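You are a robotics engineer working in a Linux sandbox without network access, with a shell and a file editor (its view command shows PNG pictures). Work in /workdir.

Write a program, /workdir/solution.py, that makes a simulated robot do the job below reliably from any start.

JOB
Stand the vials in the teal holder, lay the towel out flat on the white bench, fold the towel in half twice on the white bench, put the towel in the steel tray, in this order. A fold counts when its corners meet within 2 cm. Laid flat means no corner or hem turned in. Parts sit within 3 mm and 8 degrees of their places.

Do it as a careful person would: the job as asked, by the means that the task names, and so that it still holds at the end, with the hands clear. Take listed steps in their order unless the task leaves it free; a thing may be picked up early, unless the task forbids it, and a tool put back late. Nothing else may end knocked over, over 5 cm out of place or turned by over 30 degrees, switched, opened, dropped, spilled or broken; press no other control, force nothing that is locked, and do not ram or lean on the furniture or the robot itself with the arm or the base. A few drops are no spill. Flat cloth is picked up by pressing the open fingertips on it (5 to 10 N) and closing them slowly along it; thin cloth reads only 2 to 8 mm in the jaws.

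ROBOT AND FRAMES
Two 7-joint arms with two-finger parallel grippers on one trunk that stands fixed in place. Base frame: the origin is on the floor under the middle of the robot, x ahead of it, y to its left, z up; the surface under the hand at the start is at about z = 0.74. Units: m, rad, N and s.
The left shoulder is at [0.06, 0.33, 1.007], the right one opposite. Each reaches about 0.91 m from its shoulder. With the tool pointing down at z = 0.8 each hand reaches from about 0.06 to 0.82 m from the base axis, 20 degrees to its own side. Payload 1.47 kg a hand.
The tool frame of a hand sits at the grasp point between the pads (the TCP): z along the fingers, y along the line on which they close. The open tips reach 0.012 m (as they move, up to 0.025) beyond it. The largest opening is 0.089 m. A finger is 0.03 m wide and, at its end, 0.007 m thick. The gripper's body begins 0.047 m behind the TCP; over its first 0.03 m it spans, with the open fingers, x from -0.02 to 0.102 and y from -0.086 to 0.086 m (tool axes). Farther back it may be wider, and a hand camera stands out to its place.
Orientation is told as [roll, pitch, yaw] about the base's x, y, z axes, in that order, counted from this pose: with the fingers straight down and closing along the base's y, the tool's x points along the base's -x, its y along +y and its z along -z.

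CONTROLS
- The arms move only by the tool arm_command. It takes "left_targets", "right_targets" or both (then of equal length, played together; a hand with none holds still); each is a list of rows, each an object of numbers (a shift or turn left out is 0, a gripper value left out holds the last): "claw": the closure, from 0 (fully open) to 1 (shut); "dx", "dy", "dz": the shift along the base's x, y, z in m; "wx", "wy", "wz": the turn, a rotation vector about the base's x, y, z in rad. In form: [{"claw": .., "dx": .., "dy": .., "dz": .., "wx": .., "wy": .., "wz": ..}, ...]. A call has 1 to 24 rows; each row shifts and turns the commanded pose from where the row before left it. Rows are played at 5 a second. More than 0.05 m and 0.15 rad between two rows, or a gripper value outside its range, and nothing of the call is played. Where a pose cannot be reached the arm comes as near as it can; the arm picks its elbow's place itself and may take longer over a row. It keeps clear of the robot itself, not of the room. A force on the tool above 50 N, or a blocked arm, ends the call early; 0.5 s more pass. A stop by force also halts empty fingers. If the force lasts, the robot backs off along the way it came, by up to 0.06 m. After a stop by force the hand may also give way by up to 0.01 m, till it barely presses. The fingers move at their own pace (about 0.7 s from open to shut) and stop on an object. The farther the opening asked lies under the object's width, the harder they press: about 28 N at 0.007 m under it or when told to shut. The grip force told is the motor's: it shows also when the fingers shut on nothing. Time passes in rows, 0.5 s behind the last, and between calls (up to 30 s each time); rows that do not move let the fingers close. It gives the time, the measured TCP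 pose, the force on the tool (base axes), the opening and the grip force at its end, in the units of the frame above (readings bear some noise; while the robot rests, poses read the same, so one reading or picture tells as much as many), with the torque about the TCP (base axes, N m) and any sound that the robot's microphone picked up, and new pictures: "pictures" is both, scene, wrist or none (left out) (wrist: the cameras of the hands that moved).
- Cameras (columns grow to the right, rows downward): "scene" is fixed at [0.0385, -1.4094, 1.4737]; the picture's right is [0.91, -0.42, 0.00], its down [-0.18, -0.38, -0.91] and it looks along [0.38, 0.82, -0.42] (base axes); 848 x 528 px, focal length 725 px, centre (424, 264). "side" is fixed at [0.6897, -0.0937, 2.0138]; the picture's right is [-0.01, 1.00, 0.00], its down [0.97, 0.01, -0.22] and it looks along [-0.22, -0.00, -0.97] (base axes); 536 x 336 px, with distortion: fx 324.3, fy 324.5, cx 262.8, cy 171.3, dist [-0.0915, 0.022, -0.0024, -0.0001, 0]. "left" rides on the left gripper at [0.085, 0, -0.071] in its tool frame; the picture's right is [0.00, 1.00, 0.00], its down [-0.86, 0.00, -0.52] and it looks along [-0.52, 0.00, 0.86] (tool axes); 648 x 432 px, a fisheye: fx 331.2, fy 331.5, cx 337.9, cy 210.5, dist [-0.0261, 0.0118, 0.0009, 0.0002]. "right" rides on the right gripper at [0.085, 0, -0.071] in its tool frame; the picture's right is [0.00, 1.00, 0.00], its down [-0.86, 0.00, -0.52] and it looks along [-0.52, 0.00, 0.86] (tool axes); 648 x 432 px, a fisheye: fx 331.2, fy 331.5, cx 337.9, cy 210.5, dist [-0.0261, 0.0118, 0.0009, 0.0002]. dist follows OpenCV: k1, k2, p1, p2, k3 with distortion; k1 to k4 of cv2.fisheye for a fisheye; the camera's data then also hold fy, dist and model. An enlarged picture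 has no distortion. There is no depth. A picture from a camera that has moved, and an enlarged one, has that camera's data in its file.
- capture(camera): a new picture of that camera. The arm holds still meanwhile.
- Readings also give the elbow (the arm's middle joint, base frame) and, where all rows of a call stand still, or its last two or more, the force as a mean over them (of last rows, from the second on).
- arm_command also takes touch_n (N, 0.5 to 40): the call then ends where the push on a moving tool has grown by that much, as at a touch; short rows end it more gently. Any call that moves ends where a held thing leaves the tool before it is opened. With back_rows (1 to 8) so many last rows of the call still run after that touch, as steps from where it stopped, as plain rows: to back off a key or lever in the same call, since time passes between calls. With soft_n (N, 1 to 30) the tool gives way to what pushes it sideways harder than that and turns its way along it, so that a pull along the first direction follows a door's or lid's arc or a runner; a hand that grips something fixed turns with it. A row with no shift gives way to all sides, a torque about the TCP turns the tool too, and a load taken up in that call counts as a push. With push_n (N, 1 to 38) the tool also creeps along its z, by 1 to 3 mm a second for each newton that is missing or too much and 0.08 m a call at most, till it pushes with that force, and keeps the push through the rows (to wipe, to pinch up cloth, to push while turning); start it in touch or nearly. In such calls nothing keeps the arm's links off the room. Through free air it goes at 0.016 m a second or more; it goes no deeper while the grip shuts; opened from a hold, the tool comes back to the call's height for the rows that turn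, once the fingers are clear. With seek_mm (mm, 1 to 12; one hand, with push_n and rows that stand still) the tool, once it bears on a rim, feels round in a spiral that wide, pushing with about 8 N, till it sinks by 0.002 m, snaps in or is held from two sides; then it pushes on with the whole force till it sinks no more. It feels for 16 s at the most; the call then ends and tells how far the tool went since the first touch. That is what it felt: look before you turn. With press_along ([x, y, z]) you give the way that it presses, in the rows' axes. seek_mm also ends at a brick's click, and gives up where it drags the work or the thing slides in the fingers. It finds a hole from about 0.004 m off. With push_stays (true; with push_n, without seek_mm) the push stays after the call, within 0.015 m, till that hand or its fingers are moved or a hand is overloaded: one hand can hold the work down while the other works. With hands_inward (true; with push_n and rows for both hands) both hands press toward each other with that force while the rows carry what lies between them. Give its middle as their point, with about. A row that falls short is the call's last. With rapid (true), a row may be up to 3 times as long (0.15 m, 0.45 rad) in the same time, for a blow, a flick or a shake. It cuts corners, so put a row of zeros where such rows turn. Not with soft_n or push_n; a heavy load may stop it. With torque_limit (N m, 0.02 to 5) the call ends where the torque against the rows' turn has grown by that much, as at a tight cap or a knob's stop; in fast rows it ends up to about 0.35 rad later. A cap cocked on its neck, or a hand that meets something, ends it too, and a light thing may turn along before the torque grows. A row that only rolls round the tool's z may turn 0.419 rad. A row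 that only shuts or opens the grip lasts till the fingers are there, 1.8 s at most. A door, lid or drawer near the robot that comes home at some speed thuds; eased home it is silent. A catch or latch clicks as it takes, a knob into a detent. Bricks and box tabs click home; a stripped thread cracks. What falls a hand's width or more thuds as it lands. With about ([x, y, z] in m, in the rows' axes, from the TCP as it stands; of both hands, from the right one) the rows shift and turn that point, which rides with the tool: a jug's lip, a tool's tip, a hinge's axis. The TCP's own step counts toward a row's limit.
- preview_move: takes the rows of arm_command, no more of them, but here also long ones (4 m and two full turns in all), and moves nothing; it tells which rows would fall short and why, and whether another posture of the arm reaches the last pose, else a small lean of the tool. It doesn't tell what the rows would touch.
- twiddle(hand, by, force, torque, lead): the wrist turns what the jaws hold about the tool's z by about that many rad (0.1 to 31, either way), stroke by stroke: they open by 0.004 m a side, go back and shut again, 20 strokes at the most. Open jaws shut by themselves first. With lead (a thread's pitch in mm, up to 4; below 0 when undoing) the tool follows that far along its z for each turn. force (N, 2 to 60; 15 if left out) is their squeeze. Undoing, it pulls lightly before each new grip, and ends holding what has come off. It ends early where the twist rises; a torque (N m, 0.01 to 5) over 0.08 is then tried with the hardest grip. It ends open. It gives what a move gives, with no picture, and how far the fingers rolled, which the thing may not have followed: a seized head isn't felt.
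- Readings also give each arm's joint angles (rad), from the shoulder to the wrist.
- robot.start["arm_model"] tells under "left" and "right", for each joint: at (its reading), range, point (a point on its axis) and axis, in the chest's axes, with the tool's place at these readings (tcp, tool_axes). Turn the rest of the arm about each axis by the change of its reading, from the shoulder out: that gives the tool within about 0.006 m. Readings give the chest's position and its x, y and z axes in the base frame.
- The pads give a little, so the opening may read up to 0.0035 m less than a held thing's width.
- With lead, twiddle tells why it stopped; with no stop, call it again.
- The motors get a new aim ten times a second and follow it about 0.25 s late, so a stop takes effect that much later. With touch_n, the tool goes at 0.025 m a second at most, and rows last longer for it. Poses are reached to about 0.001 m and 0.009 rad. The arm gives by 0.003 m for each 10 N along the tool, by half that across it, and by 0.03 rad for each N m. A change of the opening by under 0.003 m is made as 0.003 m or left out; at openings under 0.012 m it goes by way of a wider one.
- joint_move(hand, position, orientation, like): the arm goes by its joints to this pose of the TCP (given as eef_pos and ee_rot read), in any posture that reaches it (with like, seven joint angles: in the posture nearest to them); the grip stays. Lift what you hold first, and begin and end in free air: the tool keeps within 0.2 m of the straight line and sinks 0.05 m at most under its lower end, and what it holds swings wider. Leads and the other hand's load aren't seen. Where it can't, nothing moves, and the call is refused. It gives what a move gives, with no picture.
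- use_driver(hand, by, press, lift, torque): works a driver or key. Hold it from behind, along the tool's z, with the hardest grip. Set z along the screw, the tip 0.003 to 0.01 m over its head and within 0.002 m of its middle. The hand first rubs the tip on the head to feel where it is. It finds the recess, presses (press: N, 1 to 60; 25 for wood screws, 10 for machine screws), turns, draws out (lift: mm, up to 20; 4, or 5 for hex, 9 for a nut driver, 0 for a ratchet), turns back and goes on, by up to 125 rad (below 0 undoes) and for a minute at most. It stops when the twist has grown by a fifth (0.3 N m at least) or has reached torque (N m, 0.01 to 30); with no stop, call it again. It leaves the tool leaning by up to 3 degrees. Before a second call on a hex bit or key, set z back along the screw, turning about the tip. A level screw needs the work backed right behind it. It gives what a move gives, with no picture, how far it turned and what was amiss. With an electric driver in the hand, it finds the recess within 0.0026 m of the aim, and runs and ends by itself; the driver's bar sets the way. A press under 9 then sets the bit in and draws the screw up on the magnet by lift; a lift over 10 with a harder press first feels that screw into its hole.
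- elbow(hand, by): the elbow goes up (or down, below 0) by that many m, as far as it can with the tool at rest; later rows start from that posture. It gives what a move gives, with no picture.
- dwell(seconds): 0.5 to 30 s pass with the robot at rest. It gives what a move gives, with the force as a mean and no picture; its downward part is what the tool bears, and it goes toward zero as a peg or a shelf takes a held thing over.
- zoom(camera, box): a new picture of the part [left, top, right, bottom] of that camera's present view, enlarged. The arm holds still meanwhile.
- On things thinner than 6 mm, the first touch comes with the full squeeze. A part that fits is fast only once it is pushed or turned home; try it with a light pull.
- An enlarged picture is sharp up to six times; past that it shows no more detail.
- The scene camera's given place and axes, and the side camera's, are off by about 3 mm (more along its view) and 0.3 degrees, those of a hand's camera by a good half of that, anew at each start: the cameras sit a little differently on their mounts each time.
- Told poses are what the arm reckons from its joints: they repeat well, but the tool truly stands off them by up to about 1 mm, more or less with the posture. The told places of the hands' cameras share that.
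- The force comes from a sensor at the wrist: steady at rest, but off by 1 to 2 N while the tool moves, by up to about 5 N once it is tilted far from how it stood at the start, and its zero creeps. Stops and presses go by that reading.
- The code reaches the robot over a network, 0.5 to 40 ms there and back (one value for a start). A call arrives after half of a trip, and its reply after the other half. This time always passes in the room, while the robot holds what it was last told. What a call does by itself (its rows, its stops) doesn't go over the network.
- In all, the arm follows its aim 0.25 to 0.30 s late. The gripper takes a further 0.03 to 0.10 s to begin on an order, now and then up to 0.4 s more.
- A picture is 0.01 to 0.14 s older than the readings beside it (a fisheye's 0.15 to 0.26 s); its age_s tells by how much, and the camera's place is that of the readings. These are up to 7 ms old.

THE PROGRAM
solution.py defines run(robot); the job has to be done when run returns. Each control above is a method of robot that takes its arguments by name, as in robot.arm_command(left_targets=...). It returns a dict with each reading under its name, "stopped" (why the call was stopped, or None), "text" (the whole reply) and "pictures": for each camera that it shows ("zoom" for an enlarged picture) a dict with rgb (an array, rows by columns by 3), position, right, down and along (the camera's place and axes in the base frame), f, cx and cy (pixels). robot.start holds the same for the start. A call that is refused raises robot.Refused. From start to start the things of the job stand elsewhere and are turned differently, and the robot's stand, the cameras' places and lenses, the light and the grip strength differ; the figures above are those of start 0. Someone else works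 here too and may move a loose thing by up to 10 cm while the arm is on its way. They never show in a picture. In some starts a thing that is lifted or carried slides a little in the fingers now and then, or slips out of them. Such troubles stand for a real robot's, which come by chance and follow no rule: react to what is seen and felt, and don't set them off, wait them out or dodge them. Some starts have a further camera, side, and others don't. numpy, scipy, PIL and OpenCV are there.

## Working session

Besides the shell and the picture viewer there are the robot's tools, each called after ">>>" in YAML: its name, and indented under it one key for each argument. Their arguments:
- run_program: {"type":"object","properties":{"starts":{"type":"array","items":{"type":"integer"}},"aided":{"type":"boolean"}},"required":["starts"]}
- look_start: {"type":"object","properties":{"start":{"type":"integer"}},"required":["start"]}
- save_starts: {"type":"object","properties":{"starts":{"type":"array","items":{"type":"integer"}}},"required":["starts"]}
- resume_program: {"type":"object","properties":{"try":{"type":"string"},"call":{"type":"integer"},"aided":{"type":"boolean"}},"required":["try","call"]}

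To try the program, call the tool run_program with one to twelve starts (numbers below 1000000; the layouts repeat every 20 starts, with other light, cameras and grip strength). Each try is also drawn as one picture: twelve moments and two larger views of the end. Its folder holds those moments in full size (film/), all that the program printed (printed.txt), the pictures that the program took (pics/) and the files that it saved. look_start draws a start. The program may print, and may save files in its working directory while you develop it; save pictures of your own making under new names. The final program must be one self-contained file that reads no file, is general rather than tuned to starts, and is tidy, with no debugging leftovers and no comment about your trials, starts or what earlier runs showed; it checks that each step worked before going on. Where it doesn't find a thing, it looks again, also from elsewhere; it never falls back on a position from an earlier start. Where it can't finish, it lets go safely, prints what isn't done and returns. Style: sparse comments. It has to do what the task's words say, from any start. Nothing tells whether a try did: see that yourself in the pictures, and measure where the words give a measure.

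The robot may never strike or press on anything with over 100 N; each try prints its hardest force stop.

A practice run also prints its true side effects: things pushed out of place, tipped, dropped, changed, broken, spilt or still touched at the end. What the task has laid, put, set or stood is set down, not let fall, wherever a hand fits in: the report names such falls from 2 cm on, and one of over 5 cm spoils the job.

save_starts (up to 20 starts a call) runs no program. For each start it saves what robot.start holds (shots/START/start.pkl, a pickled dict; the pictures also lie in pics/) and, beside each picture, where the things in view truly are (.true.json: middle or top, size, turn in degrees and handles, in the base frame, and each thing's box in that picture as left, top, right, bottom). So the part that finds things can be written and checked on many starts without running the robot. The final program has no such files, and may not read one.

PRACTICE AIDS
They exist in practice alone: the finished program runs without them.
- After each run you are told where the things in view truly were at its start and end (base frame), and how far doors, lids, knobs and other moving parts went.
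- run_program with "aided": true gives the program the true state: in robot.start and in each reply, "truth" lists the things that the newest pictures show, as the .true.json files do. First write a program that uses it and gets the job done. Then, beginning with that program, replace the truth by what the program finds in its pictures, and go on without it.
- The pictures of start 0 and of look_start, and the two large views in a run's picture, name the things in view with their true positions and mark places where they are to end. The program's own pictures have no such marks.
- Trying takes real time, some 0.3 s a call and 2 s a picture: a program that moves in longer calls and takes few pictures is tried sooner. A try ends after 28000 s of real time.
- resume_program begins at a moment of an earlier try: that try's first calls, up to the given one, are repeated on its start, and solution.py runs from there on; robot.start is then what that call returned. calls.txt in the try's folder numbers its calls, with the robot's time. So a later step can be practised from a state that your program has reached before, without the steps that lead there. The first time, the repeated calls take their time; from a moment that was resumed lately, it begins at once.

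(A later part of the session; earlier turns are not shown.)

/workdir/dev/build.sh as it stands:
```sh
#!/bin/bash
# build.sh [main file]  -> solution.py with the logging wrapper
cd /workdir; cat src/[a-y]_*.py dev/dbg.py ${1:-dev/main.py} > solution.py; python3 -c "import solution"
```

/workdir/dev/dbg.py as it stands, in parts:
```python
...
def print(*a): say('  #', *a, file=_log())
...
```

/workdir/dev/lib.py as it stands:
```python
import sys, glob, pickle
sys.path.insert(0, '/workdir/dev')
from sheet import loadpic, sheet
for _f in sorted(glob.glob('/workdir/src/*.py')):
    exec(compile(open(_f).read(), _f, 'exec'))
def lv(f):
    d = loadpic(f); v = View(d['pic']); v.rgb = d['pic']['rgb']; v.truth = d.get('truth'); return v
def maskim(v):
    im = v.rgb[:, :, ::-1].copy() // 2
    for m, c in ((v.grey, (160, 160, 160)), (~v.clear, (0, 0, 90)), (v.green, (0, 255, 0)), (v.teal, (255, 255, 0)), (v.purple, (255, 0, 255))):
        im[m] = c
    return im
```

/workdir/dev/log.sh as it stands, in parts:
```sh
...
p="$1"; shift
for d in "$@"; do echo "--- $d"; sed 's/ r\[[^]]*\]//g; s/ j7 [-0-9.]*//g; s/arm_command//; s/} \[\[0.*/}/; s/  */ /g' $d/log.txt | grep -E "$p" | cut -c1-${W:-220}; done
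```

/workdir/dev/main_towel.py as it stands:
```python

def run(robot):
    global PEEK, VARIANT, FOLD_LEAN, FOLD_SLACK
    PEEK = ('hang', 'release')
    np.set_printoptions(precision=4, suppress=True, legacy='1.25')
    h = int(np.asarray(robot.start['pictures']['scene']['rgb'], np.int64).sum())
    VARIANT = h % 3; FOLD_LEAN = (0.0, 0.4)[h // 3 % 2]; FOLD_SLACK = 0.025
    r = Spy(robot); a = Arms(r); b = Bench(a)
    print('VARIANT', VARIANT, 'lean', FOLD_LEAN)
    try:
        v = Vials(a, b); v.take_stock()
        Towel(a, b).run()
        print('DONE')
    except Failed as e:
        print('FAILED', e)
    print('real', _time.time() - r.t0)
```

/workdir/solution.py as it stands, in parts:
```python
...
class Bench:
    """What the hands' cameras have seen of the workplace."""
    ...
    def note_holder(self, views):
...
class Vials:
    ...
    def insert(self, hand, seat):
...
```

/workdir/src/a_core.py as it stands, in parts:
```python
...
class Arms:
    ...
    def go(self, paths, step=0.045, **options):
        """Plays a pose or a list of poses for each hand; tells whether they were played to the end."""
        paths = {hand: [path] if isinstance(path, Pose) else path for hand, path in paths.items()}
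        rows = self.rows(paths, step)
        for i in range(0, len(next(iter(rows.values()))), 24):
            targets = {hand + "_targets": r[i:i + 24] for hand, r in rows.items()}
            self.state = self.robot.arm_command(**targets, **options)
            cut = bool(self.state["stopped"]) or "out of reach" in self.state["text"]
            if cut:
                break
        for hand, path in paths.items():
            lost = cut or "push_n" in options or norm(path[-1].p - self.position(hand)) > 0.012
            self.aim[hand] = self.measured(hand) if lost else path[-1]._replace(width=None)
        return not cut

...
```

>>> run_program:
  starts: [120,121,122,124,125,126,127,131,135,139,144,148]
  aided: true

```text
start 120: the program crashed; ended at 2 s after 3 calls; force stops 0; side effects: none; picture: runs/025_start120/film.png
truly, at the start (base frame, m): spore vial middle [0.261, 0.24, 0.774], turned -90.0 degrees; spore vial middle [0.261, 0.195, 0.774], turned -90.0 degrees; spore vial middle [0.261, 0.15, 0.774], turned -90.0 degrees; towel middle [0.473, 0.19, 0.761], its own corners [[0.473, 0.168, 0.741], [0.423, 0.067, 0.75], [0.546, 0.221, 0.741], [0.496, 0.336, 0.741]], 24% lying open; white bench top [0.543, -0.105, 0.74], turned -90.0 degrees; tray top [0.427, -0.415, 0.744], turned -90.0 degrees; steel tray middle [0.409, -0.415, 0.76], turned -90.0 degrees
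truly, at the end (base frame, m): spore vial middle [0.261, 0.24, 0.774], turned -90.0 degrees; spore vial middle [0.261, 0.195, 0.774], turned -90.0 degrees; spore vial middle [0.261, 0.15, 0.774], turned -90.0 degrees; towel middle [0.473, 0.19, 0.761], its own corners [[0.473, 0.168, 0.741], [0.423, 0.067, 0.75], [0.546, 0.221, 0.741], [0.496, 0.336, 0.741]], 24% lying open; white bench top [0.543, -0.105, 0.74], turned -90.0 degrees; tray top [0.427, -0.415, 0.744], turned -90.0 degrees; steel tray middle [0.409, -0.415, 0.76], turned -90.0 degrees
Traceback (most recent call last):
  File "solution.py", line 1206, in run
    v = Vials(a, b); v.take_stock()
                     ~~~~~~~~~~~~^^
  File "solution.py", line 637, in take_stock
    for views in bench.surveys():
                 ~~~~~~~~~~~~~^^
  File "solution.py", line 590, in surveys
    self.note_holder(self.views)
    ~~~~~~~~~~~~~~~~^^^^^^^^^^^^
  File "solution.py", line 601, in note_holder
    self.holder, self.tray = found[view], find_tray(view, found[view], self.tray)
                                          ~~~~~~~~~^^^^^^^^^^^^^^^^^^^^^^^^^^^^^^
  File "solution.py", line 437, in find_tray
    return max(trays, key=(lambda tray: tray.axis @ known.axis) if known else rims)
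  File "solution.py", line 432, in rims
    floor = grid(tray.centre, side, (0.09, 0.09), 0.01)
                              ^^^^
NameError: name 'side' is not defined. Did you mean: 'slice'?

start 121: the program crashed; ended at 9 s after 5 calls; force stops 0; side effects: none; picture: runs/025_start121/film.png
truly, at the start (base frame, m): spore vial middle [0.261, 0.34, 0.774], turned -90.0 degrees; spore vial middle [0.261, 0.295, 0.774], turned -90.0 degrees; spore vial middle [0.261, 0.25, 0.774], turned -90.0 degrees; towel middle [0.473, 0.29, 0.761], its own corners [[0.473, 0.268, 0.741], [0.423, 0.167, 0.75], [0.546, 0.321, 0.741], [0.496, 0.436, 0.741]], 24% lying open; white bench top [0.543, -0.005, 0.74], turned -90.0 degrees; tray top [0.427, -0.315, 0.744], turned -90.0 degrees; measuring flask middle [0.809, 0.395, 0.845], turned -80.0 degrees; funnel lid middle [0.274, 0.725, 0.752], turned -90.0 degrees
truly, at the end (base frame, m): spore vial middle [0.261, 0.34, 0.774], turned -90.0 degrees; spore vial middle [0.261, 0.295, 0.774], turned -90.0 degrees; spore vial middle [0.261, 0.25, 0.774], turned -90.0 degrees; towel middle [0.473, 0.29, 0.761], its own corners [[0.473, 0.268, 0.741], [0.423, 0.167, 0.75], [0.546, 0.321, 0.741], [0.496, 0.436, 0.741]], 24% lying open; white bench top [0.543, -0.005, 0.74], turned -90.0 degrees; tray top [0.427, -0.315, 0.744], turned -90.0 degrees; steel tray middle [0.409, -0.315, 0.76], turned -90.0 degrees
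Traceback (most recent call last):
  File "solution.py", line 1206, in run
    v = Vials(a, b); v.take_stock()
                     ~~~~~~~~~~~~^^
  File "solution.py", line 637, in take_stock
    for views in bench.surveys():
                 ~~~~~~~~~~~~~^^
  File "solution.py", line 590, in surveys
    self.note_holder(self.views)
    ~~~~~~~~~~~~~~~~^^^^^^^^^^^^
  File "solution.py", line 601, in note_holder
    self.holder, self.tray = found[view], find_tray(view, found[view], self.tray)
                                          ~~~~~~~~~^^^^^^^^^^^^^^^^^^^^^^^^^^^^^^
  File "solution.py", line 437, in find_tray
    return max(trays, key=(lambda tray: tray.axis @ known.axis) if known else rims)
  File "solution.py", line 432, in rims
    floor = grid(tray.centre, side, (0.09, 0.09), 0.01)
                              ^^^^
NameError: name 'side' is not defined. Did you mean: 'slice'?

start 122: the program crashed; ended at 2 s after 3 calls; force stops 0; side effects: none; picture: runs/025_start122/film.png
truly, at the start (base frame, m): spore vial middle [0.261, 0.34, 0.774], turned -90.0 degrees; spore vial middle [0.261, 0.295, 0.774], turned -90.0 degrees; spore vial middle [0.261, 0.25, 0.774], turned -90.0 degrees; towel middle [0.473, 0.29, 0.761], its own corners [[0.473, 0.268, 0.741], [0.423, 0.167, 0.75], [0.546, 0.321, 0.741], [0.496, 0.436, 0.741]], 24% lying open; white bench top [0.543, -0.005, 0.74], turned -90.0 degrees; tray top [0.427, -0.315, 0.744], turned -90.0 degrees; steel tray middle [0.409, -0.315, 0.76], turned -90.0 degrees
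truly, at the end (base frame, m): spore vial middle [0.261, 0.34, 0.774], turned -90.0 degrees; spore vial middle [0.261, 0.295, 0.774], turned -90.0 degrees; spore vial middle [0.261, 0.25, 0.774], turned -90.0 degrees; towel middle [0.473, 0.29, 0.761], its own corners [[0.473, 0.268, 0.741], [0.423, 0.167, 0.75], [0.546, 0.321, 0.741], [0.496, 0.436, 0.741]], 24% lying open; white bench top [0.543, -0.005, 0.74], turned -90.0 degrees; tray top [0.427, -0.315, 0.744], turned -90.0 degrees; steel tray middle [0.409, -0.315, 0.76], turned -90.0 degrees
Traceback (most recent call last):
  File "solution.py", line 1206, in run
    v = Vials(a, b); v.take_stock()
                     ~~~~~~~~~~~~^^
  File "solution.py", line 637, in take_stock
    for views in bench.surveys():
                 ~~~~~~~~~~~~~^^
  File "solution.py", line 590, in surveys
    self.note_holder(self.views)
    ~~~~~~~~~~~~~~~~^^^^^^^^^^^^
  File "solution.py", line 601, in note_holder
    self.holder, self.tray = found[view], find_tray(view, found[view], self.tray)
                                          ~~~~~~~~~^^^^^^^^^^^^^^^^^^^^^^^^^^^^^^
  File "solution.py", line 437, in find_tray
    return max(trays, key=(lambda tray: tray.axis @ known.axis) if known else rims)
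  File "solution.py", line 432, in rims
    floor = grid(tray.centre, side, (0.09, 0.09), 0.01)
                              ^^^^
NameError: name 'side' is not defined. Did you mean: 'slice'?

start 124: the program crashed; ended at 2 s after 3 calls; force stops 0; side effects: none; picture: runs/025_start124/film.png
truly, at the start (base frame, m): spore vial middle [0.361, 0.24, 0.774], turned -90.0 degrees; spore vial middle [0.361, 0.195, 0.774], turned -90.0 degrees; spore vial middle [0.361, 0.15, 0.774], turned -90.0 degrees; towel middle [0.573, 0.19, 0.761], its own corners [[0.573, 0.168, 0.741], [0.523, 0.067, 0.75], [0.646, 0.221, 0.741], [0.596, 0.336, 0.741]], 24% lying open; white bench top [0.643, -0.105, 0.74], turned -90.0 degrees; tray top [0.527, -0.415, 0.744], turned -90.0 degrees; steel tray middle [0.509, -0.415, 0.76], turned -90.0 degrees; measuring flask middle [0.909, 0.295, 0.845], turned -80.0 degrees
truly, at the end (base frame, m): spore vial middle [0.361, 0.24, 0.774], turned -90.0 degrees; spore vial middle [0.361, 0.195, 0.774], turned -90.0 degrees; spore vial middle [0.361, 0.15, 0.774], turned -90.0 degrees; towel middle [0.573, 0.19, 0.761], its own corners [[0.573, 0.168, 0.741], [0.523, 0.067, 0.75], [0.646, 0.221, 0.741], [0.596, 0.336, 0.741]], 24% lying open; white bench top [0.643, -0.105, 0.74], turned -90.0 degrees; tray top [0.527, -0.415, 0.744], turned -90.0 degrees
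Traceback (most recent call last):
  File "solution.py", line 1206, in run
    v = Vials(a, b); v.take_stock()
                     ~~~~~~~~~~~~^^
  File "solution.py", line 637, in take_stock
    for views in bench.surveys():
                 ~~~~~~~~~~~~~^^
  File "solution.py", line 590, in surveys
    self.note_holder(self.views)
    ~~~~~~~~~~~~~~~~^^^^^^^^^^^^
  File "solution.py", line 601, in note_holder
    self.holder, self.tray = found[view], find_tray(view, found[view], self.tray)
                                          ~~~~~~~~~^^^^^^^^^^^^^^^^^^^^^^^^^^^^^^
  File "solution.py", line 437, in find_tray
    return max(trays, key=(lambda tray: tray.axis @ known.axis) if known else rims)
  File "solution.py", line 432, in rims
    floor = grid(tray.centre, side, (0.09, 0.09), 0.01)
                              ^^^^
NameError: name 'side' is not defined. Did you mean: 'slice'?

start 125: the program crashed; ended at 2 s after 3 calls; force stops 0; side effects: none; picture: runs/025_start125/film.png
truly, at the start (base frame, m): spore vial middle [0.261, 0.24, 0.774], turned -90.0 degrees; spore vial middle [0.261, 0.195, 0.774], turned -90.0 degrees; spore vial middle [0.261, 0.15, 0.774], turned -90.0 degrees; towel middle [0.473, 0.19, 0.761], its own corners [[0.473, 0.168, 0.741], [0.423, 0.067, 0.75], [0.546, 0.221, 0.741], [0.496, 0.336, 0.741]], 24% lying open; white bench top [0.543, -0.105, 0.74], turned -90.0 degrees; tray top [0.427, -0.415, 0.744], turned -90.0 degrees; measuring flask middle [0.809, 0.295, 0.845], turned -80.0 degrees; steel tray middle [0.409, -0.415, 0.76], turned -90.0 degrees; measuring cylinder middle [0.809, 0.515, 0.865], turned -100.0 degrees
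truly, at the end (base frame, m): spore vial middle [0.261, 0.24, 0.774], turned -90.0 degrees; spore vial middle [0.261, 0.195, 0.774], turned -90.0 degrees; spore vial middle [0.261, 0.15, 0.774], turned -90.0 degrees; towel middle [0.473, 0.19, 0.761], its own corners [[0.473, 0.168, 0.741], [0.423, 0.067, 0.75], [0.546, 0.221, 0.741], [0.496, 0.336, 0.741]], 24% lying open; white bench top [0.543, -0.105, 0.74], turned -90.0 degrees; tray top [0.427, -0.415, 0.744], turned -90.0 degrees; steel tray middle [0.409, -0.415, 0.76], turned -90.0 degrees
Traceback (most recent call last):
  File "solution.py", line 1206, in run
    v = Vials(a, b); v.take_stock()
                     ~~~~~~~~~~~~^^
  File "solution.py", line 637, in take_stock
    for views in bench.surveys():
                 ~~~~~~~~~~~~~^^
  File "solution.py", line 590, in surveys
    self.note_holder(self.views)
    ~~~~~~~~~~~~~~~~^^^^^^^^^^^^
  File "solution.py", line 601, in note_holder
    self.holder, self.tray = found[view], find_tray(view, found[view], self.tray)
                                          ~~~~~~~~~^^^^^^^^^^^^^^^^^^^^^^^^^^^^^^
  File "solution.py", line 437, in find_tray
    return max(trays, key=(lambda tray: tray.axis @ known.axis) if known else rims)
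  File "solution.py", line 432, in rims
    floor = grid(tray.centre, side, (0.09, 0.09), 0.01)
                              ^^^^
NameError: name 'side' is not defined. Did you mean: 'slice'?

start 126: the program crashed; ended at 2 s after 3 calls; force stops 0; side effects: none; picture: runs/025_start126/film.png
truly, at the start (base frame, m): spore vial middle [0.311, 0.24, 0.774], turned -90.0 degrees; spore vial middle [0.311, 0.195, 0.774], turned -90.0 degrees; spore vial middle [0.311, 0.15, 0.774], turned -90.0 degrees; towel middle [0.523, 0.19, 0.761], its own corners [[0.523, 0.168, 0.741], [0.473, 0.067, 0.75], [0.596, 0.221, 0.741], [0.546, 0.336, 0.741]], 24% lying open; white bench top [0.593, -0.105, 0.74], turned -90.0 degrees; tray top [0.477, -0.415, 0.744], turned -90.0 degrees; steel tray middle [0.459, -0.415, 0.76], turned -90.0 degrees
truly, at the end (base frame, m): spore vial middle [0.311, 0.24, 0.774], turned -90.0 degrees; spore vial middle [0.311, 0.195, 0.774], turned -90.0 degrees; spore vial middle [0.311, 0.15, 0.774], turned -90.0 degrees; towel middle [0.523, 0.19, 0.761], its own corners [[0.523, 0.168, 0.741], [0.473, 0.067, 0.75], [0.596, 0.221, 0.741], [0.546, 0.336, 0.741]], 24% lying open; white bench top [0.593, -0.105, 0.74], turned -90.0 degrees; tray top [0.477, -0.415, 0.744], turned -90.0 degrees
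Traceback (most recent call last):
  File "solution.py", line 1206, in run
    v = Vials(a, b); v.take_stock()
                     ~~~~~~~~~~~~^^
  File "solution.py", line 637, in take_stock
    for views in bench.surveys():
                 ~~~~~~~~~~~~~^^
  File "solution.py", line 590, in surveys
    self.note_holder(self.views)
    ~~~~~~~~~~~~~~~~^^^^^^^^^^^^
  File "solution.py", line 601, in note_holder
    self.holder, self.tray = found[view], find_tray(view, found[view], self.tray)
                                          ~~~~~~~~~^^^^^^^^^^^^^^^^^^^^^^^^^^^^^^
  File "solution.py", line 437, in find_tray
    return max(trays, key=(lambda tray: tray.axis @ known.axis) if known else rims)
  File "solution.py", line 432, in rims
    floor = grid(tray.centre, side, (0.09, 0.09), 0.01)
                              ^^^^
NameError: name 'side' is not defined. Did you mean: 'slice'?

start 127: the program crashed; ended at 9 s after 5 calls; force stops 0; side effects: none; picture: runs/025_start127/film.png
truly, at the start (base frame, m): spore vial middle [0.261, 0.34, 0.774], turned -90.0 degrees; spore vial middle [0.261, 0.295, 0.774], turned -90.0 degrees; spore vial middle [0.261, 0.25, 0.774], turned -90.0 degrees; towel middle [0.473, 0.29, 0.761], its own corners [[0.473, 0.268, 0.741], [0.423, 0.167, 0.75], [0.546, 0.321, 0.741], [0.496, 0.436, 0.741]], 24% lying open; white bench top [0.543, -0.005, 0.74], turned -90.0 degrees; tray top [0.427, -0.315, 0.744], turned -90.0 degrees; steel tray middle [0.409, -0.315, 0.76], turned -90.0 degrees; measuring flask middle [0.809, 0.395, 0.845], turned -80.0 degrees
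truly, at the end (base frame, m): spore vial middle [0.261, 0.34, 0.774], turned -90.0 degrees; spore vial middle [0.261, 0.295, 0.774], turned -90.0 degrees; spore vial middle [0.261, 0.25, 0.774], turned -90.0 degrees; towel middle [0.473, 0.29, 0.761], its own corners [[0.473, 0.268, 0.741], [0.423, 0.167, 0.75], [0.546, 0.321, 0.741], [0.496, 0.436, 0.741]], 24% lying open; white bench top [0.543, -0.005, 0.74], turned -90.0 degrees; tray top [0.427, -0.315, 0.744], turned -90.0 degrees; steel tray middle [0.409, -0.315, 0.76], turned -90.0 degrees
Traceback (most recent call last):
  File "solution.py", line 1206, in run
    v = Vials(a, b); v.take_stock()
                     ~~~~~~~~~~~~^^
  File "solution.py", line 637, in take_stock
    for views in bench.surveys():
                 ~~~~~~~~~~~~~^^
  File "solution.py", line 590, in surveys
    self.note_holder(self.views)
    ~~~~~~~~~~~~~~~~^^^^^^^^^^^^
  File "solution.py", line 601, in note_holder
    self.holder, self.tray = found[view], find_tray(view, found[view], self.tray)
                                          ~~~~~~~~~^^^^^^^^^^^^^^^^^^^^^^^^^^^^^^
  File "solution.py", line 437, in find_tray
    return max(trays, key=(lambda tray: tray.axis @ known.axis) if known else rims)
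  File "solution.py", line 432, in rims
    floor = grid(tray.centre, side, (0.09, 0.09), 0.01)
                              ^^^^
NameError: name 'side' is not defined. Did you mean: 'slice'?

start 131: the program crashed; ended at 2 s after 3 calls; force stops 0; side effects: none; picture: runs/025_start131/film.png
truly, at the start (base frame, m): spore vial middle [0.411, 0.29, 0.774], turned -90.0 degrees; spore vial middle [0.411, 0.245, 0.774], turned -90.0 degrees; spore vial middle [0.411, 0.2, 0.774], turned -90.0 degrees; towel middle [0.623, 0.24, 0.761], its own corners [[0.623, 0.218, 0.741], [0.573, 0.117, 0.75], [0.696, 0.271, 0.741], [0.646, 0.386, 0.741]], 24% lying open; white bench top [0.693, -0.055, 0.74], turned -90.0 degrees; tray top [0.577, -0.365, 0.744], turned -90.0 degrees; steel tray middle [0.559, -0.365, 0.76], turned -90.0 degrees
truly, at the end (base frame, m): spore vial middle [0.411, 0.29, 0.774], turned -90.0 degrees; spore vial middle [0.411, 0.245, 0.774], turned -90.0 degrees; spore vial middle [0.411, 0.2, 0.774], turned -90.0 degrees; towel middle [0.623, 0.24, 0.761], its own corners [[0.623, 0.218, 0.741], [0.573, 0.117, 0.75], [0.696, 0.271, 0.741], [0.646, 0.386, 0.741]], 24% lying open; white bench top [0.693, -0.055, 0.74], turned -90.0 degrees; tray top [0.577, -0.365, 0.744], turned -90.0 degrees
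Traceback (most recent call last):
  File "solution.py", line 1206, in run
    v = Vials(a, b); v.take_stock()
                     ~~~~~~~~~~~~^^
  File "solution.py", line 637, in take_stock
    for views in bench.surveys():
                 ~~~~~~~~~~~~~^^
  File "solution.py", line 590, in surveys
    self.note_holder(self.views)
    ~~~~~~~~~~~~~~~~^^^^^^^^^^^^
  File "solution.py", line 601, in note_holder
    self.holder, self.tray = found[view], find_tray(view, found[view], self.tray)
                                          ~~~~~~~~~^^^^^^^^^^^^^^^^^^^^^^^^^^^^^^
  File "solution.py", line 437, in find_tray
    return max(trays, key=(lambda tray: tray.axis @ known.axis) if known else rims)
  File "solution.py", line 432, in rims
    floor = grid(tray.centre, side, (0.09, 0.09), 0.01)
                              ^^^^
NameError: name 'side' is not defined. Did you mean: 'slice'?

start 135: the program crashed; ended at 2 s after 3 calls; force stops 0; side effects: none; picture: runs/025_start135/film.png
truly, at the start (base frame, m): spore vial middle [0.411, 0.29, 0.774], turned -90.0 degrees; spore vial middle [0.411, 0.245, 0.774], turned -90.0 degrees; spore vial middle [0.411, 0.2, 0.774], turned -90.0 degrees; towel middle [0.623, 0.24, 0.761], its own corners [[0.623, 0.218, 0.741], [0.573, 0.117, 0.75], [0.696, 0.271, 0.741], [0.646, 0.386, 0.741]], 24% lying open; white bench top [0.693, -0.055, 0.74], turned -90.0 degrees; tray top [0.577, -0.365, 0.744], turned -90.0 degrees
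truly, at the end (base frame, m): spore vial middle [0.411, 0.29, 0.774], turned -90.0 degrees; spore vial middle [0.411, 0.245, 0.774], turned -90.0 degrees; spore vial middle [0.411, 0.2, 0.774], turned -90.0 degrees; towel middle [0.623, 0.24, 0.761], its own corners [[0.623, 0.218, 0.741], [0.573, 0.117, 0.75], [0.696, 0.271, 0.741], [0.646, 0.386, 0.741]], 24% lying open; white bench top [0.693, -0.055, 0.74], turned -90.0 degrees; tray top [0.577, -0.365, 0.744], turned -90.0 degrees
Traceback (most recent call last):
  File "solution.py", line 1206, in run
    v = Vials(a, b); v.take_stock()
                     ~~~~~~~~~~~~^^
  File "solution.py", line 637, in take_stock
    for views in bench.surveys():
                 ~~~~~~~~~~~~~^^
  File "solution.py", line 590, in surveys
    self.note_holder(self.views)
    ~~~~~~~~~~~~~~~~^^^^^^^^^^^^
  File "solution.py", line 601, in note_holder
    self.holder, self.tray = found[view], find_tray(view, found[view], self.tray)
                                          ~~~~~~~~~^^^^^^^^^^^^^^^^^^^^^^^^^^^^^^
  File "solution.py", line 437, in find_tray
    return max(trays, key=(lambda tray: tray.axis @ known.axis) if known else rims)
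  File "solution.py", line 432, in rims
    floor = grid(tray.centre, side, (0.09, 0.09), 0.01)
                              ^^^^
NameError: name 'side' is not defined. Did you mean: 'slice'?

start 139: the program crashed; ended at 2 s after 3 calls; force stops 0; side effects: none; picture: runs/025_start139/film.png
truly, at the start (base frame, m): spore vial middle [0.311, 0.39, 0.774], turned -90.0 degrees; spore vial middle [0.311, 0.345, 0.774], turned -90.0 degrees; spore vial middle [0.311, 0.3, 0.774], turned -90.0 degrees; towel middle [0.523, 0.34, 0.761], its own corners [[0.523, 0.318, 0.741], [0.473, 0.217, 0.75], [0.596, 0.371, 0.741], [0.546, 0.486, 0.741]], 24% lying open; white bench top [0.593, 0.045, 0.74], turned -90.0 degrees; tray top [0.477, -0.265, 0.744], turned -90.0 degrees; steel tray middle [0.459, -0.265, 0.76], turned -90.0 degrees
truly, at the end (base frame, m): spore vial middle [0.311, 0.39, 0.774], turned -90.0 degrees; spore vial middle [0.311, 0.345, 0.774], turned -90.0 degrees; spore vial middle [0.311, 0.3, 0.774], turned -90.0 degrees; towel middle [0.523, 0.34, 0.761], its own corners [[0.523, 0.318, 0.741], [0.473, 0.217, 0.75], [0.596, 0.371, 0.741], [0.546, 0.486, 0.741]], 24% lying open; white bench top [0.593, 0.045, 0.74], turned -90.0 degrees; tray top [0.477, -0.265, 0.744], turned -90.0 degrees; steel tray middle [0.459, -0.265, 0.76], turned -90.0 degrees
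Traceback (most recent call last):
  File "solution.py", line 1206, in run
    v = Vials(a, b); v.take_stock()
                     ~~~~~~~~~~~~^^
  File "solution.py", line 637, in take_stock
    for views in bench.surveys():
                 ~~~~~~~~~~~~~^^
  File "solution.py", line 590, in surveys
    self.note_holder(self.views)
    ~~~~~~~~~~~~~~~~^^^^^^^^^^^^
  File "solution.py", line 601, in note_holder
    self.holder, self.tray = found[view], find_tray(view, found[view], self.tray)
                                          ~~~~~~~~~^^^^^^^^^^^^^^^^^^^^^^^^^^^^^^
  File "solution.py", line 437, in find_tray
    return max(trays, key=(lambda tray: tray.axis @ known.axis) if known else rims)
  File "solution.py", line 432, in rims
    floor = grid(tray.centre, side, (0.09, 0.09), 0.01)
                              ^^^^
NameError: name 'side' is not defined. Did you mean: 'slice'?

start 144: the program crashed; ended at 2 s after 3 calls; force stops 0; side effects: none; picture: runs/025_start144/film.png
truly, at the start (base frame, m): spore vial middle [0.361, 0.24, 0.774], turned -90.0 degrees; spore vial middle [0.361, 0.195, 0.774], turned -90.0 degrees; spore vial middle [0.361, 0.15, 0.774], turned -90.0 degrees; towel middle [0.573, 0.19, 0.761], its own corners [[0.573, 0.168, 0.741], [0.523, 0.067, 0.75], [0.646, 0.221, 0.741], [0.596, 0.336, 0.741]], 24% lying open; white bench top [0.643, -0.105, 0.74], turned -90.0 degrees; tray top [0.527, -0.415, 0.744], turned -90.0 degrees; steel tray middle [0.509, -0.415, 0.76], turned -90.0 degrees
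truly, at the end (base frame, m): spore vial middle [0.361, 0.24, 0.774], turned -90.0 degrees; spore vial middle [0.361, 0.195, 0.774], turned -90.0 degrees; spore vial middle [0.361, 0.15, 0.774], turned -90.0 degrees; towel middle [0.573, 0.19, 0.761], its own corners [[0.573, 0.168, 0.741], [0.523, 0.067, 0.75], [0.646, 0.221, 0.741], [0.596, 0.336, 0.741]], 24% lying open; white bench top [0.643, -0.105, 0.74], turned -90.0 degrees; tray top [0.527, -0.415, 0.744], turned -90.0 degrees
Traceback (most recent call last):
  File "solution.py", line 1206, in run
    v = Vials(a, b); v.take_stock()
                     ~~~~~~~~~~~~^^
  File "solution.py", line 637, in take_stock
    for views in bench.surveys():
                 ~~~~~~~~~~~~~^^
  File "solution.py", line 590, in surveys
    self.note_holder(self.views)
    ~~~~~~~~~~~~~~~~^^^^^^^^^^^^
  File "solution.py", line 601, in note_holder
    self.holder, self.tray = found[view], find_tray(view, found[view], self.tray)
                                          ~~~~~~~~~^^^^^^^^^^^^^^^^^^^^^^^^^^^^^^
  File "solution.py", line 437, in find_tray
    return max(trays, key=(lambda tray: tray.axis @ known.axis) if known else rims)
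  File "solution.py", line 432, in rims
    floor = grid(tray.centre, side, (0.09, 0.09), 0.01)
                              ^^^^
NameError: name 'side' is not defined. Did you mean: 'slice'?

start 148: the program crashed; ended at 2 s after 3 calls; force stops 0; side effects: none; picture: runs/025_start148/film.png
truly, at the start (base frame, m): spore vial middle [0.261, 0.24, 0.774], turned -90.0 degrees; spore vial middle [0.261, 0.195, 0.774], turned -90.0 degrees; spore vial middle [0.261, 0.15, 0.774], turned -90.0 degrees; towel middle [0.473, 0.19, 0.761], its own corners [[0.473, 0.168, 0.741], [0.423, 0.067, 0.75], [0.546, 0.221, 0.741], [0.496, 0.336, 0.741]], 24% lying open; white bench top [0.543, -0.105, 0.74], turned -90.0 degrees; tray top [0.427, -0.415, 0.744], turned -90.0 degrees
truly, at the end (base frame, m): spore vial middle [0.261, 0.24, 0.774], turned -90.0 degrees; spore vial middle [0.261, 0.195, 0.774], turned -90.0 degrees; spore vial middle [0.261, 0.15, 0.774], turned -90.0 degrees; towel middle [0.473, 0.19, 0.761], its own corners [[0.473, 0.168, 0.741], [0.423, 0.067, 0.75], [0.546, 0.221, 0.741], [0.496, 0.336, 0.741]], 24% lying open; white bench top [0.543, -0.105, 0.74], turned -90.0 degrees; tray top [0.427, -0.415, 0.744], turned -90.0 degrees; steel tray middle [0.409, -0.415, 0.76], turned -90.0 degrees
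Traceback (most recent call last):
  File "solution.py", line 1206, in run
    v = Vials(a, b); v.take_stock()
                     ~~~~~~~~~~~~^^
  File "solution.py", line 637, in take_stock
    for views in bench.surveys():
                 ~~~~~~~~~~~~~^^
  File "solution.py", line 590, in surveys
    self.note_holder(self.views)
    ~~~~~~~~~~~~~~~~^^^^^^^^^^^^
  File "solution.py", line 601, in note_holder
    self.holder, self.tray = found[view], find_tray(view, found[view], self.tray)
                                          ~~~~~~~~~^^^^^^^^^^^^^^^^^^^^^^^^^^^^^^
  File "solution.py", line 437, in find_tray
    return max(trays, key=(lambda tray: tray.axis @ known.axis) if known else rims)
  File "solution.py", line 432, in rims
    floor = grid(tray.centre, side, (0.09, 0.09), 0.01)
                              ^^^^
NameError: name 'side' is not defined. Did you mean: 'slice'?
```

```bash
cd /workdir; cat > dev/sum.py <<'E'
# sum.py dirs : one line per run
import sys, re
for d in sys.argv[1:]:
    out = []; L = open(d + '/log.txt').read().split('\n'); last = ''
    for l in L:
        l = l.strip()
        if not l.startswith('#'):
            if 'out of reach' in l: out.append('REACH@' + l.split()[0])
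            elif 'left the tool' in l: out.append('lost@' + l.split()[0])
            elif re.search('force.*stop|stopped.* N', l) and 'touch' not in l: out.append('F@' + l.split()[0])
            continue
        l = l[2:].strip()
        if l.startswith('VARIANT'): out.append(l.replace('VARIANT ', 'V'))
        elif l.startswith('=='): out.append('|' + l[3:].replace('fold_', ''))
        elif l.startswith('cloth'): m = re.search(r'share (\S+).*missing \[(.*?)\]', l); last = '%.2f/m%d' % (float(m[1]), 1000 * max(map(float, m[2].split())))
        elif l.startswith('TRUE') and last:
            dd = eval(l.split(' d ')[1]); s = float(last[:4]); stage = [o for o in out if o[0] == '|']
            out.append(last + ('' if not stage or stage[-1] == '|spread' else '/D%d' % (dd[1] if s > 0.4 else dd[5]))); last = ''
        elif l.startswith('widths'): out.append('w' + ','.join('%.1f' % (1000 * w) for w in eval(l[7:])))
        elif l.startswith('take') and 'None' in l: out.append('unseen')
        elif l.startswith(('FAILED', 'DONE', 'NOTE')): out.append(l[:30])
        elif l.startswith('real'): out.append('%ds' % float(l[5:]))
    print(d.split('start')[-1] + ':', ' '.join(out))
E
python3 dev/sum.py runs/025_*; COLS=8 MAX=8 python3 dev/story.py $(ls -d runs/025_* | head -6)
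```

```text
120: V1 lean 0.4
121: V0 lean 0.0
122: V0 lean 0.4
124: V1 lean 0.0
125: V2 lean 0.0
126: V1 lean 0.0
127: V2 lean 0.0
131: V1 lean 0.0
135: V0 lean 0.0
139: V1 lean 0.4
144: V0 lean 0.0
148: V2 lean 0.4Traceback (most recent call last):
  File "/workdir/dev/story.py", line 29, in <module>
    sheet('/workdir/view/s.png', ims, cols, 1920 // cols, names)
    ~~~~~^^^^^^^^^^^^^^^^^^^^^^^^^^^^^^^^^^^^^^^^^^^^^^^^^^^^^^^
  File "/workdir/dev/sheet.py", line 22, in sheet
    cv2.imwrite(out,np.vstack(rows))
                    ~~~~~~~~~^^^^^^
    return _nx.concatenate(arrs, 0, dtype=dtype, casting=casting)
           ~~~~~~~~~~~~~~~^^^^^^^^^^^^^^^^^^^^^^^^^^^^^^^^^^^^^^^
ValueError: need at least one array to concatenate
```

View /workdir/view/s.png

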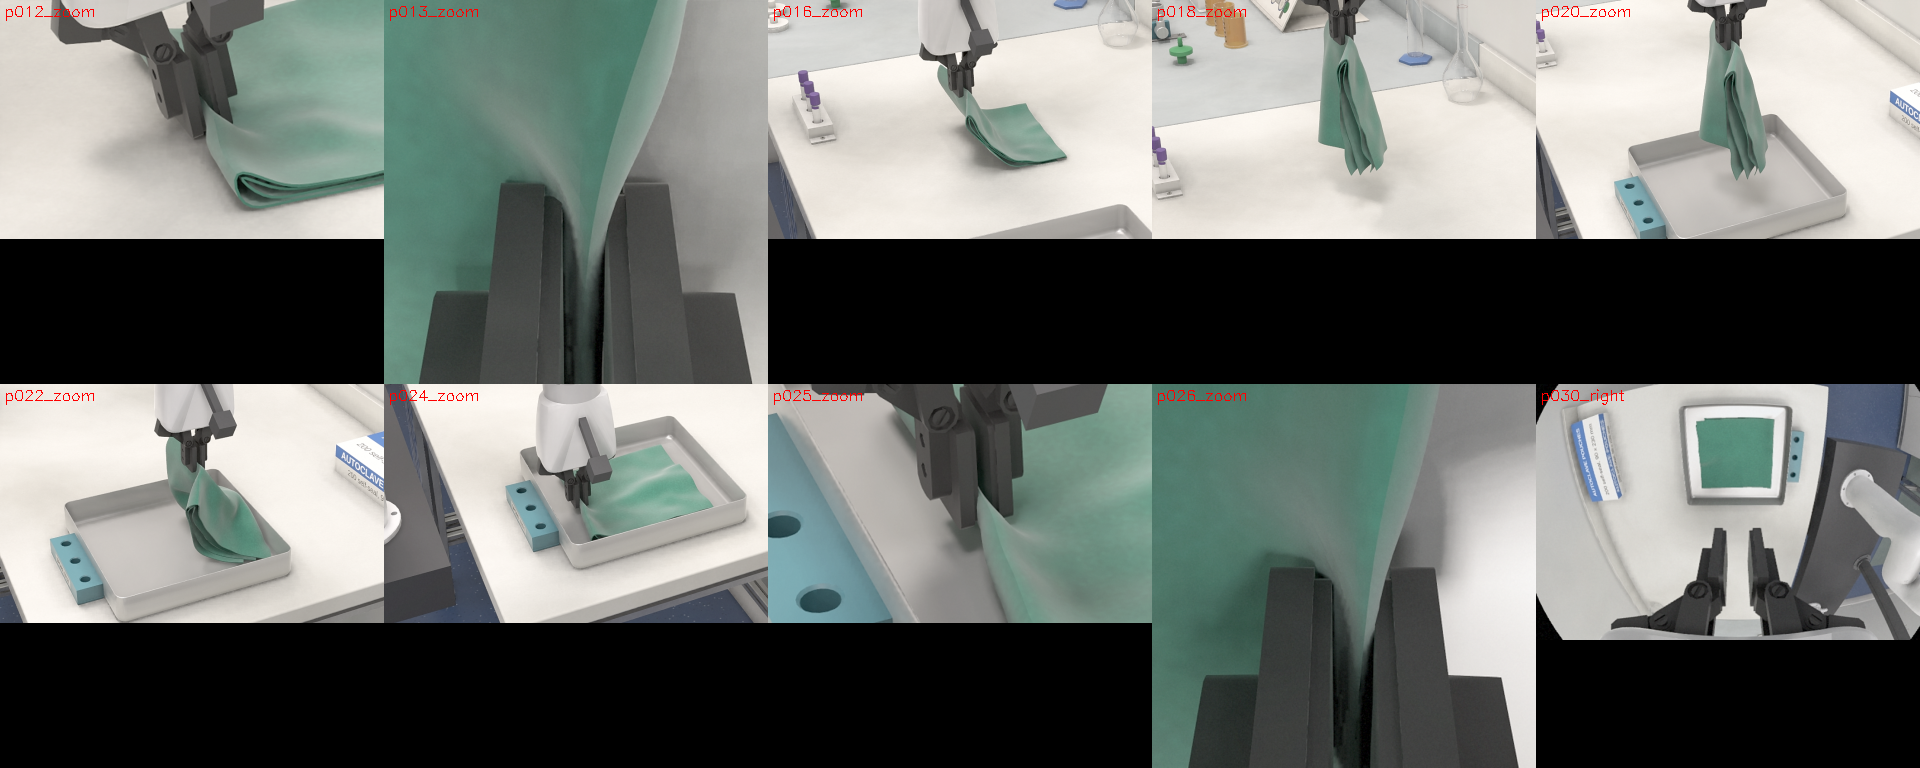

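```bash
cd /workdir && sed -i 's/floor = grid(tray.centre, side,/floor = grid(tray.centre, tray.axis,/' src/c_find.py && cat > dev/lint.py <<'E'
# undefined globals, unknown method names, unused definitions
import sys, dis, builtins, re, types; sys.path.insert(0, '/workdir'); sys.dont_write_bytecode = True
import solution
src = open('/workdir/solution.py').read()
def walk(c):
    for i in dis.get_instructions(c):
        if i.opname == 'LOAD_GLOBAL' and not hasattr(solution, i.argval) and not hasattr(builtins, i.argval): print('UNDEFINED', i.argval, c.co_name)
    for k in c.co_consts:
        if isinstance(k, types.CodeType): walk(k)
walk(compile(src, 's', 'exec'))
for n in set(re.findall(r'(?:self|arms|bench|fingers|cloth)\.(\w+)', src)):
    if not re.search(r'def %s\b|\.%s\b[^=\n]*=|"[^"\n]*\b%s\b' % (n, n, n), src): print('UNKNOWN attr', n)
for n in re.findall(r'^\s*def (\w+)', src, re.M) + re.findall(r'^([A-Z_]+) =', src, re.M):
    if len(re.findall(r'\b%s\b' % n, src)) < 2 and not n.startswith('__') and n not in ('setup',): print('unused', n)
E
sed -i 's/python3 -c "import solution"/python3 dev\/lint.py/' dev/build.sh
python3 - <<'E'
p='/workdir/dev/main_towel.py'; s=open(p).read()
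s=s.replace('''        print('FAILED', e)
''','''        print('FAILED', e)
    except Exception:
        import traceback; print('FAILED crash', traceback.format_exc())
''').replace("VARIANT = h % 3; FOLD_LEAN = (0.0, 0.4)[h // 3 % 2]","VARIANT = h % 3; FOLD_LEAN = (0.4, 0.0)[h // 3 % 2]")
open(p,'w').write(s)
E
dev/build.sh dev/main_towel.py; rm -rf runs/025_*; cat > /tmp/t.py <<'E'
exec(open('/workdir/dev/lib.py').read())
b = Bench(None); print(b.note_holder([lv('/workdir/runs/023_start100/p003_right.pkl')]), b.tray)
E
python3 /tmp/t.py
```

```text
UNKNOWN attr LOOKOUTS
unused waitTraceback (most recent call last):
  File "/tmp/t.py", line 2, in <module>
    b = Bench(None); print(b.note_holder([lv('/workdir/runs/023_start100/p003_right.pkl')]), b.tray)
                                          ~~^^^^^^^^^^^^^^^^^^^^^^^^^^^^^^^^^^^^^^^^^^^^^
  File "<string>", line 7, in lv
  File "/workdir/dev/sheet.py", line 3, in loadpic
    d=pickle.load(open(f,'rb'))
                  ~~~~^^^^^^^^
FileNotFoundError: [Errno 2] No such file or directory: '/workdir/runs/023_start100/p003_right.pkl'
```

```bash
cd /workdir && sed -i "s|'/workdir/runs/023_start100/p003_right.pkl'|sorted(glob.glob('/workdir/runs/023_start100/p*_right.pkl'))[0]|" /tmp/t.py; python3 /tmp/t.py
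```

```text
True Box(centre=array([ 0.42788049, -0.41351169]), axis=array([ 1.000000e+00, -6.123234e-17]), half=array([0.125, 0.125]))
```

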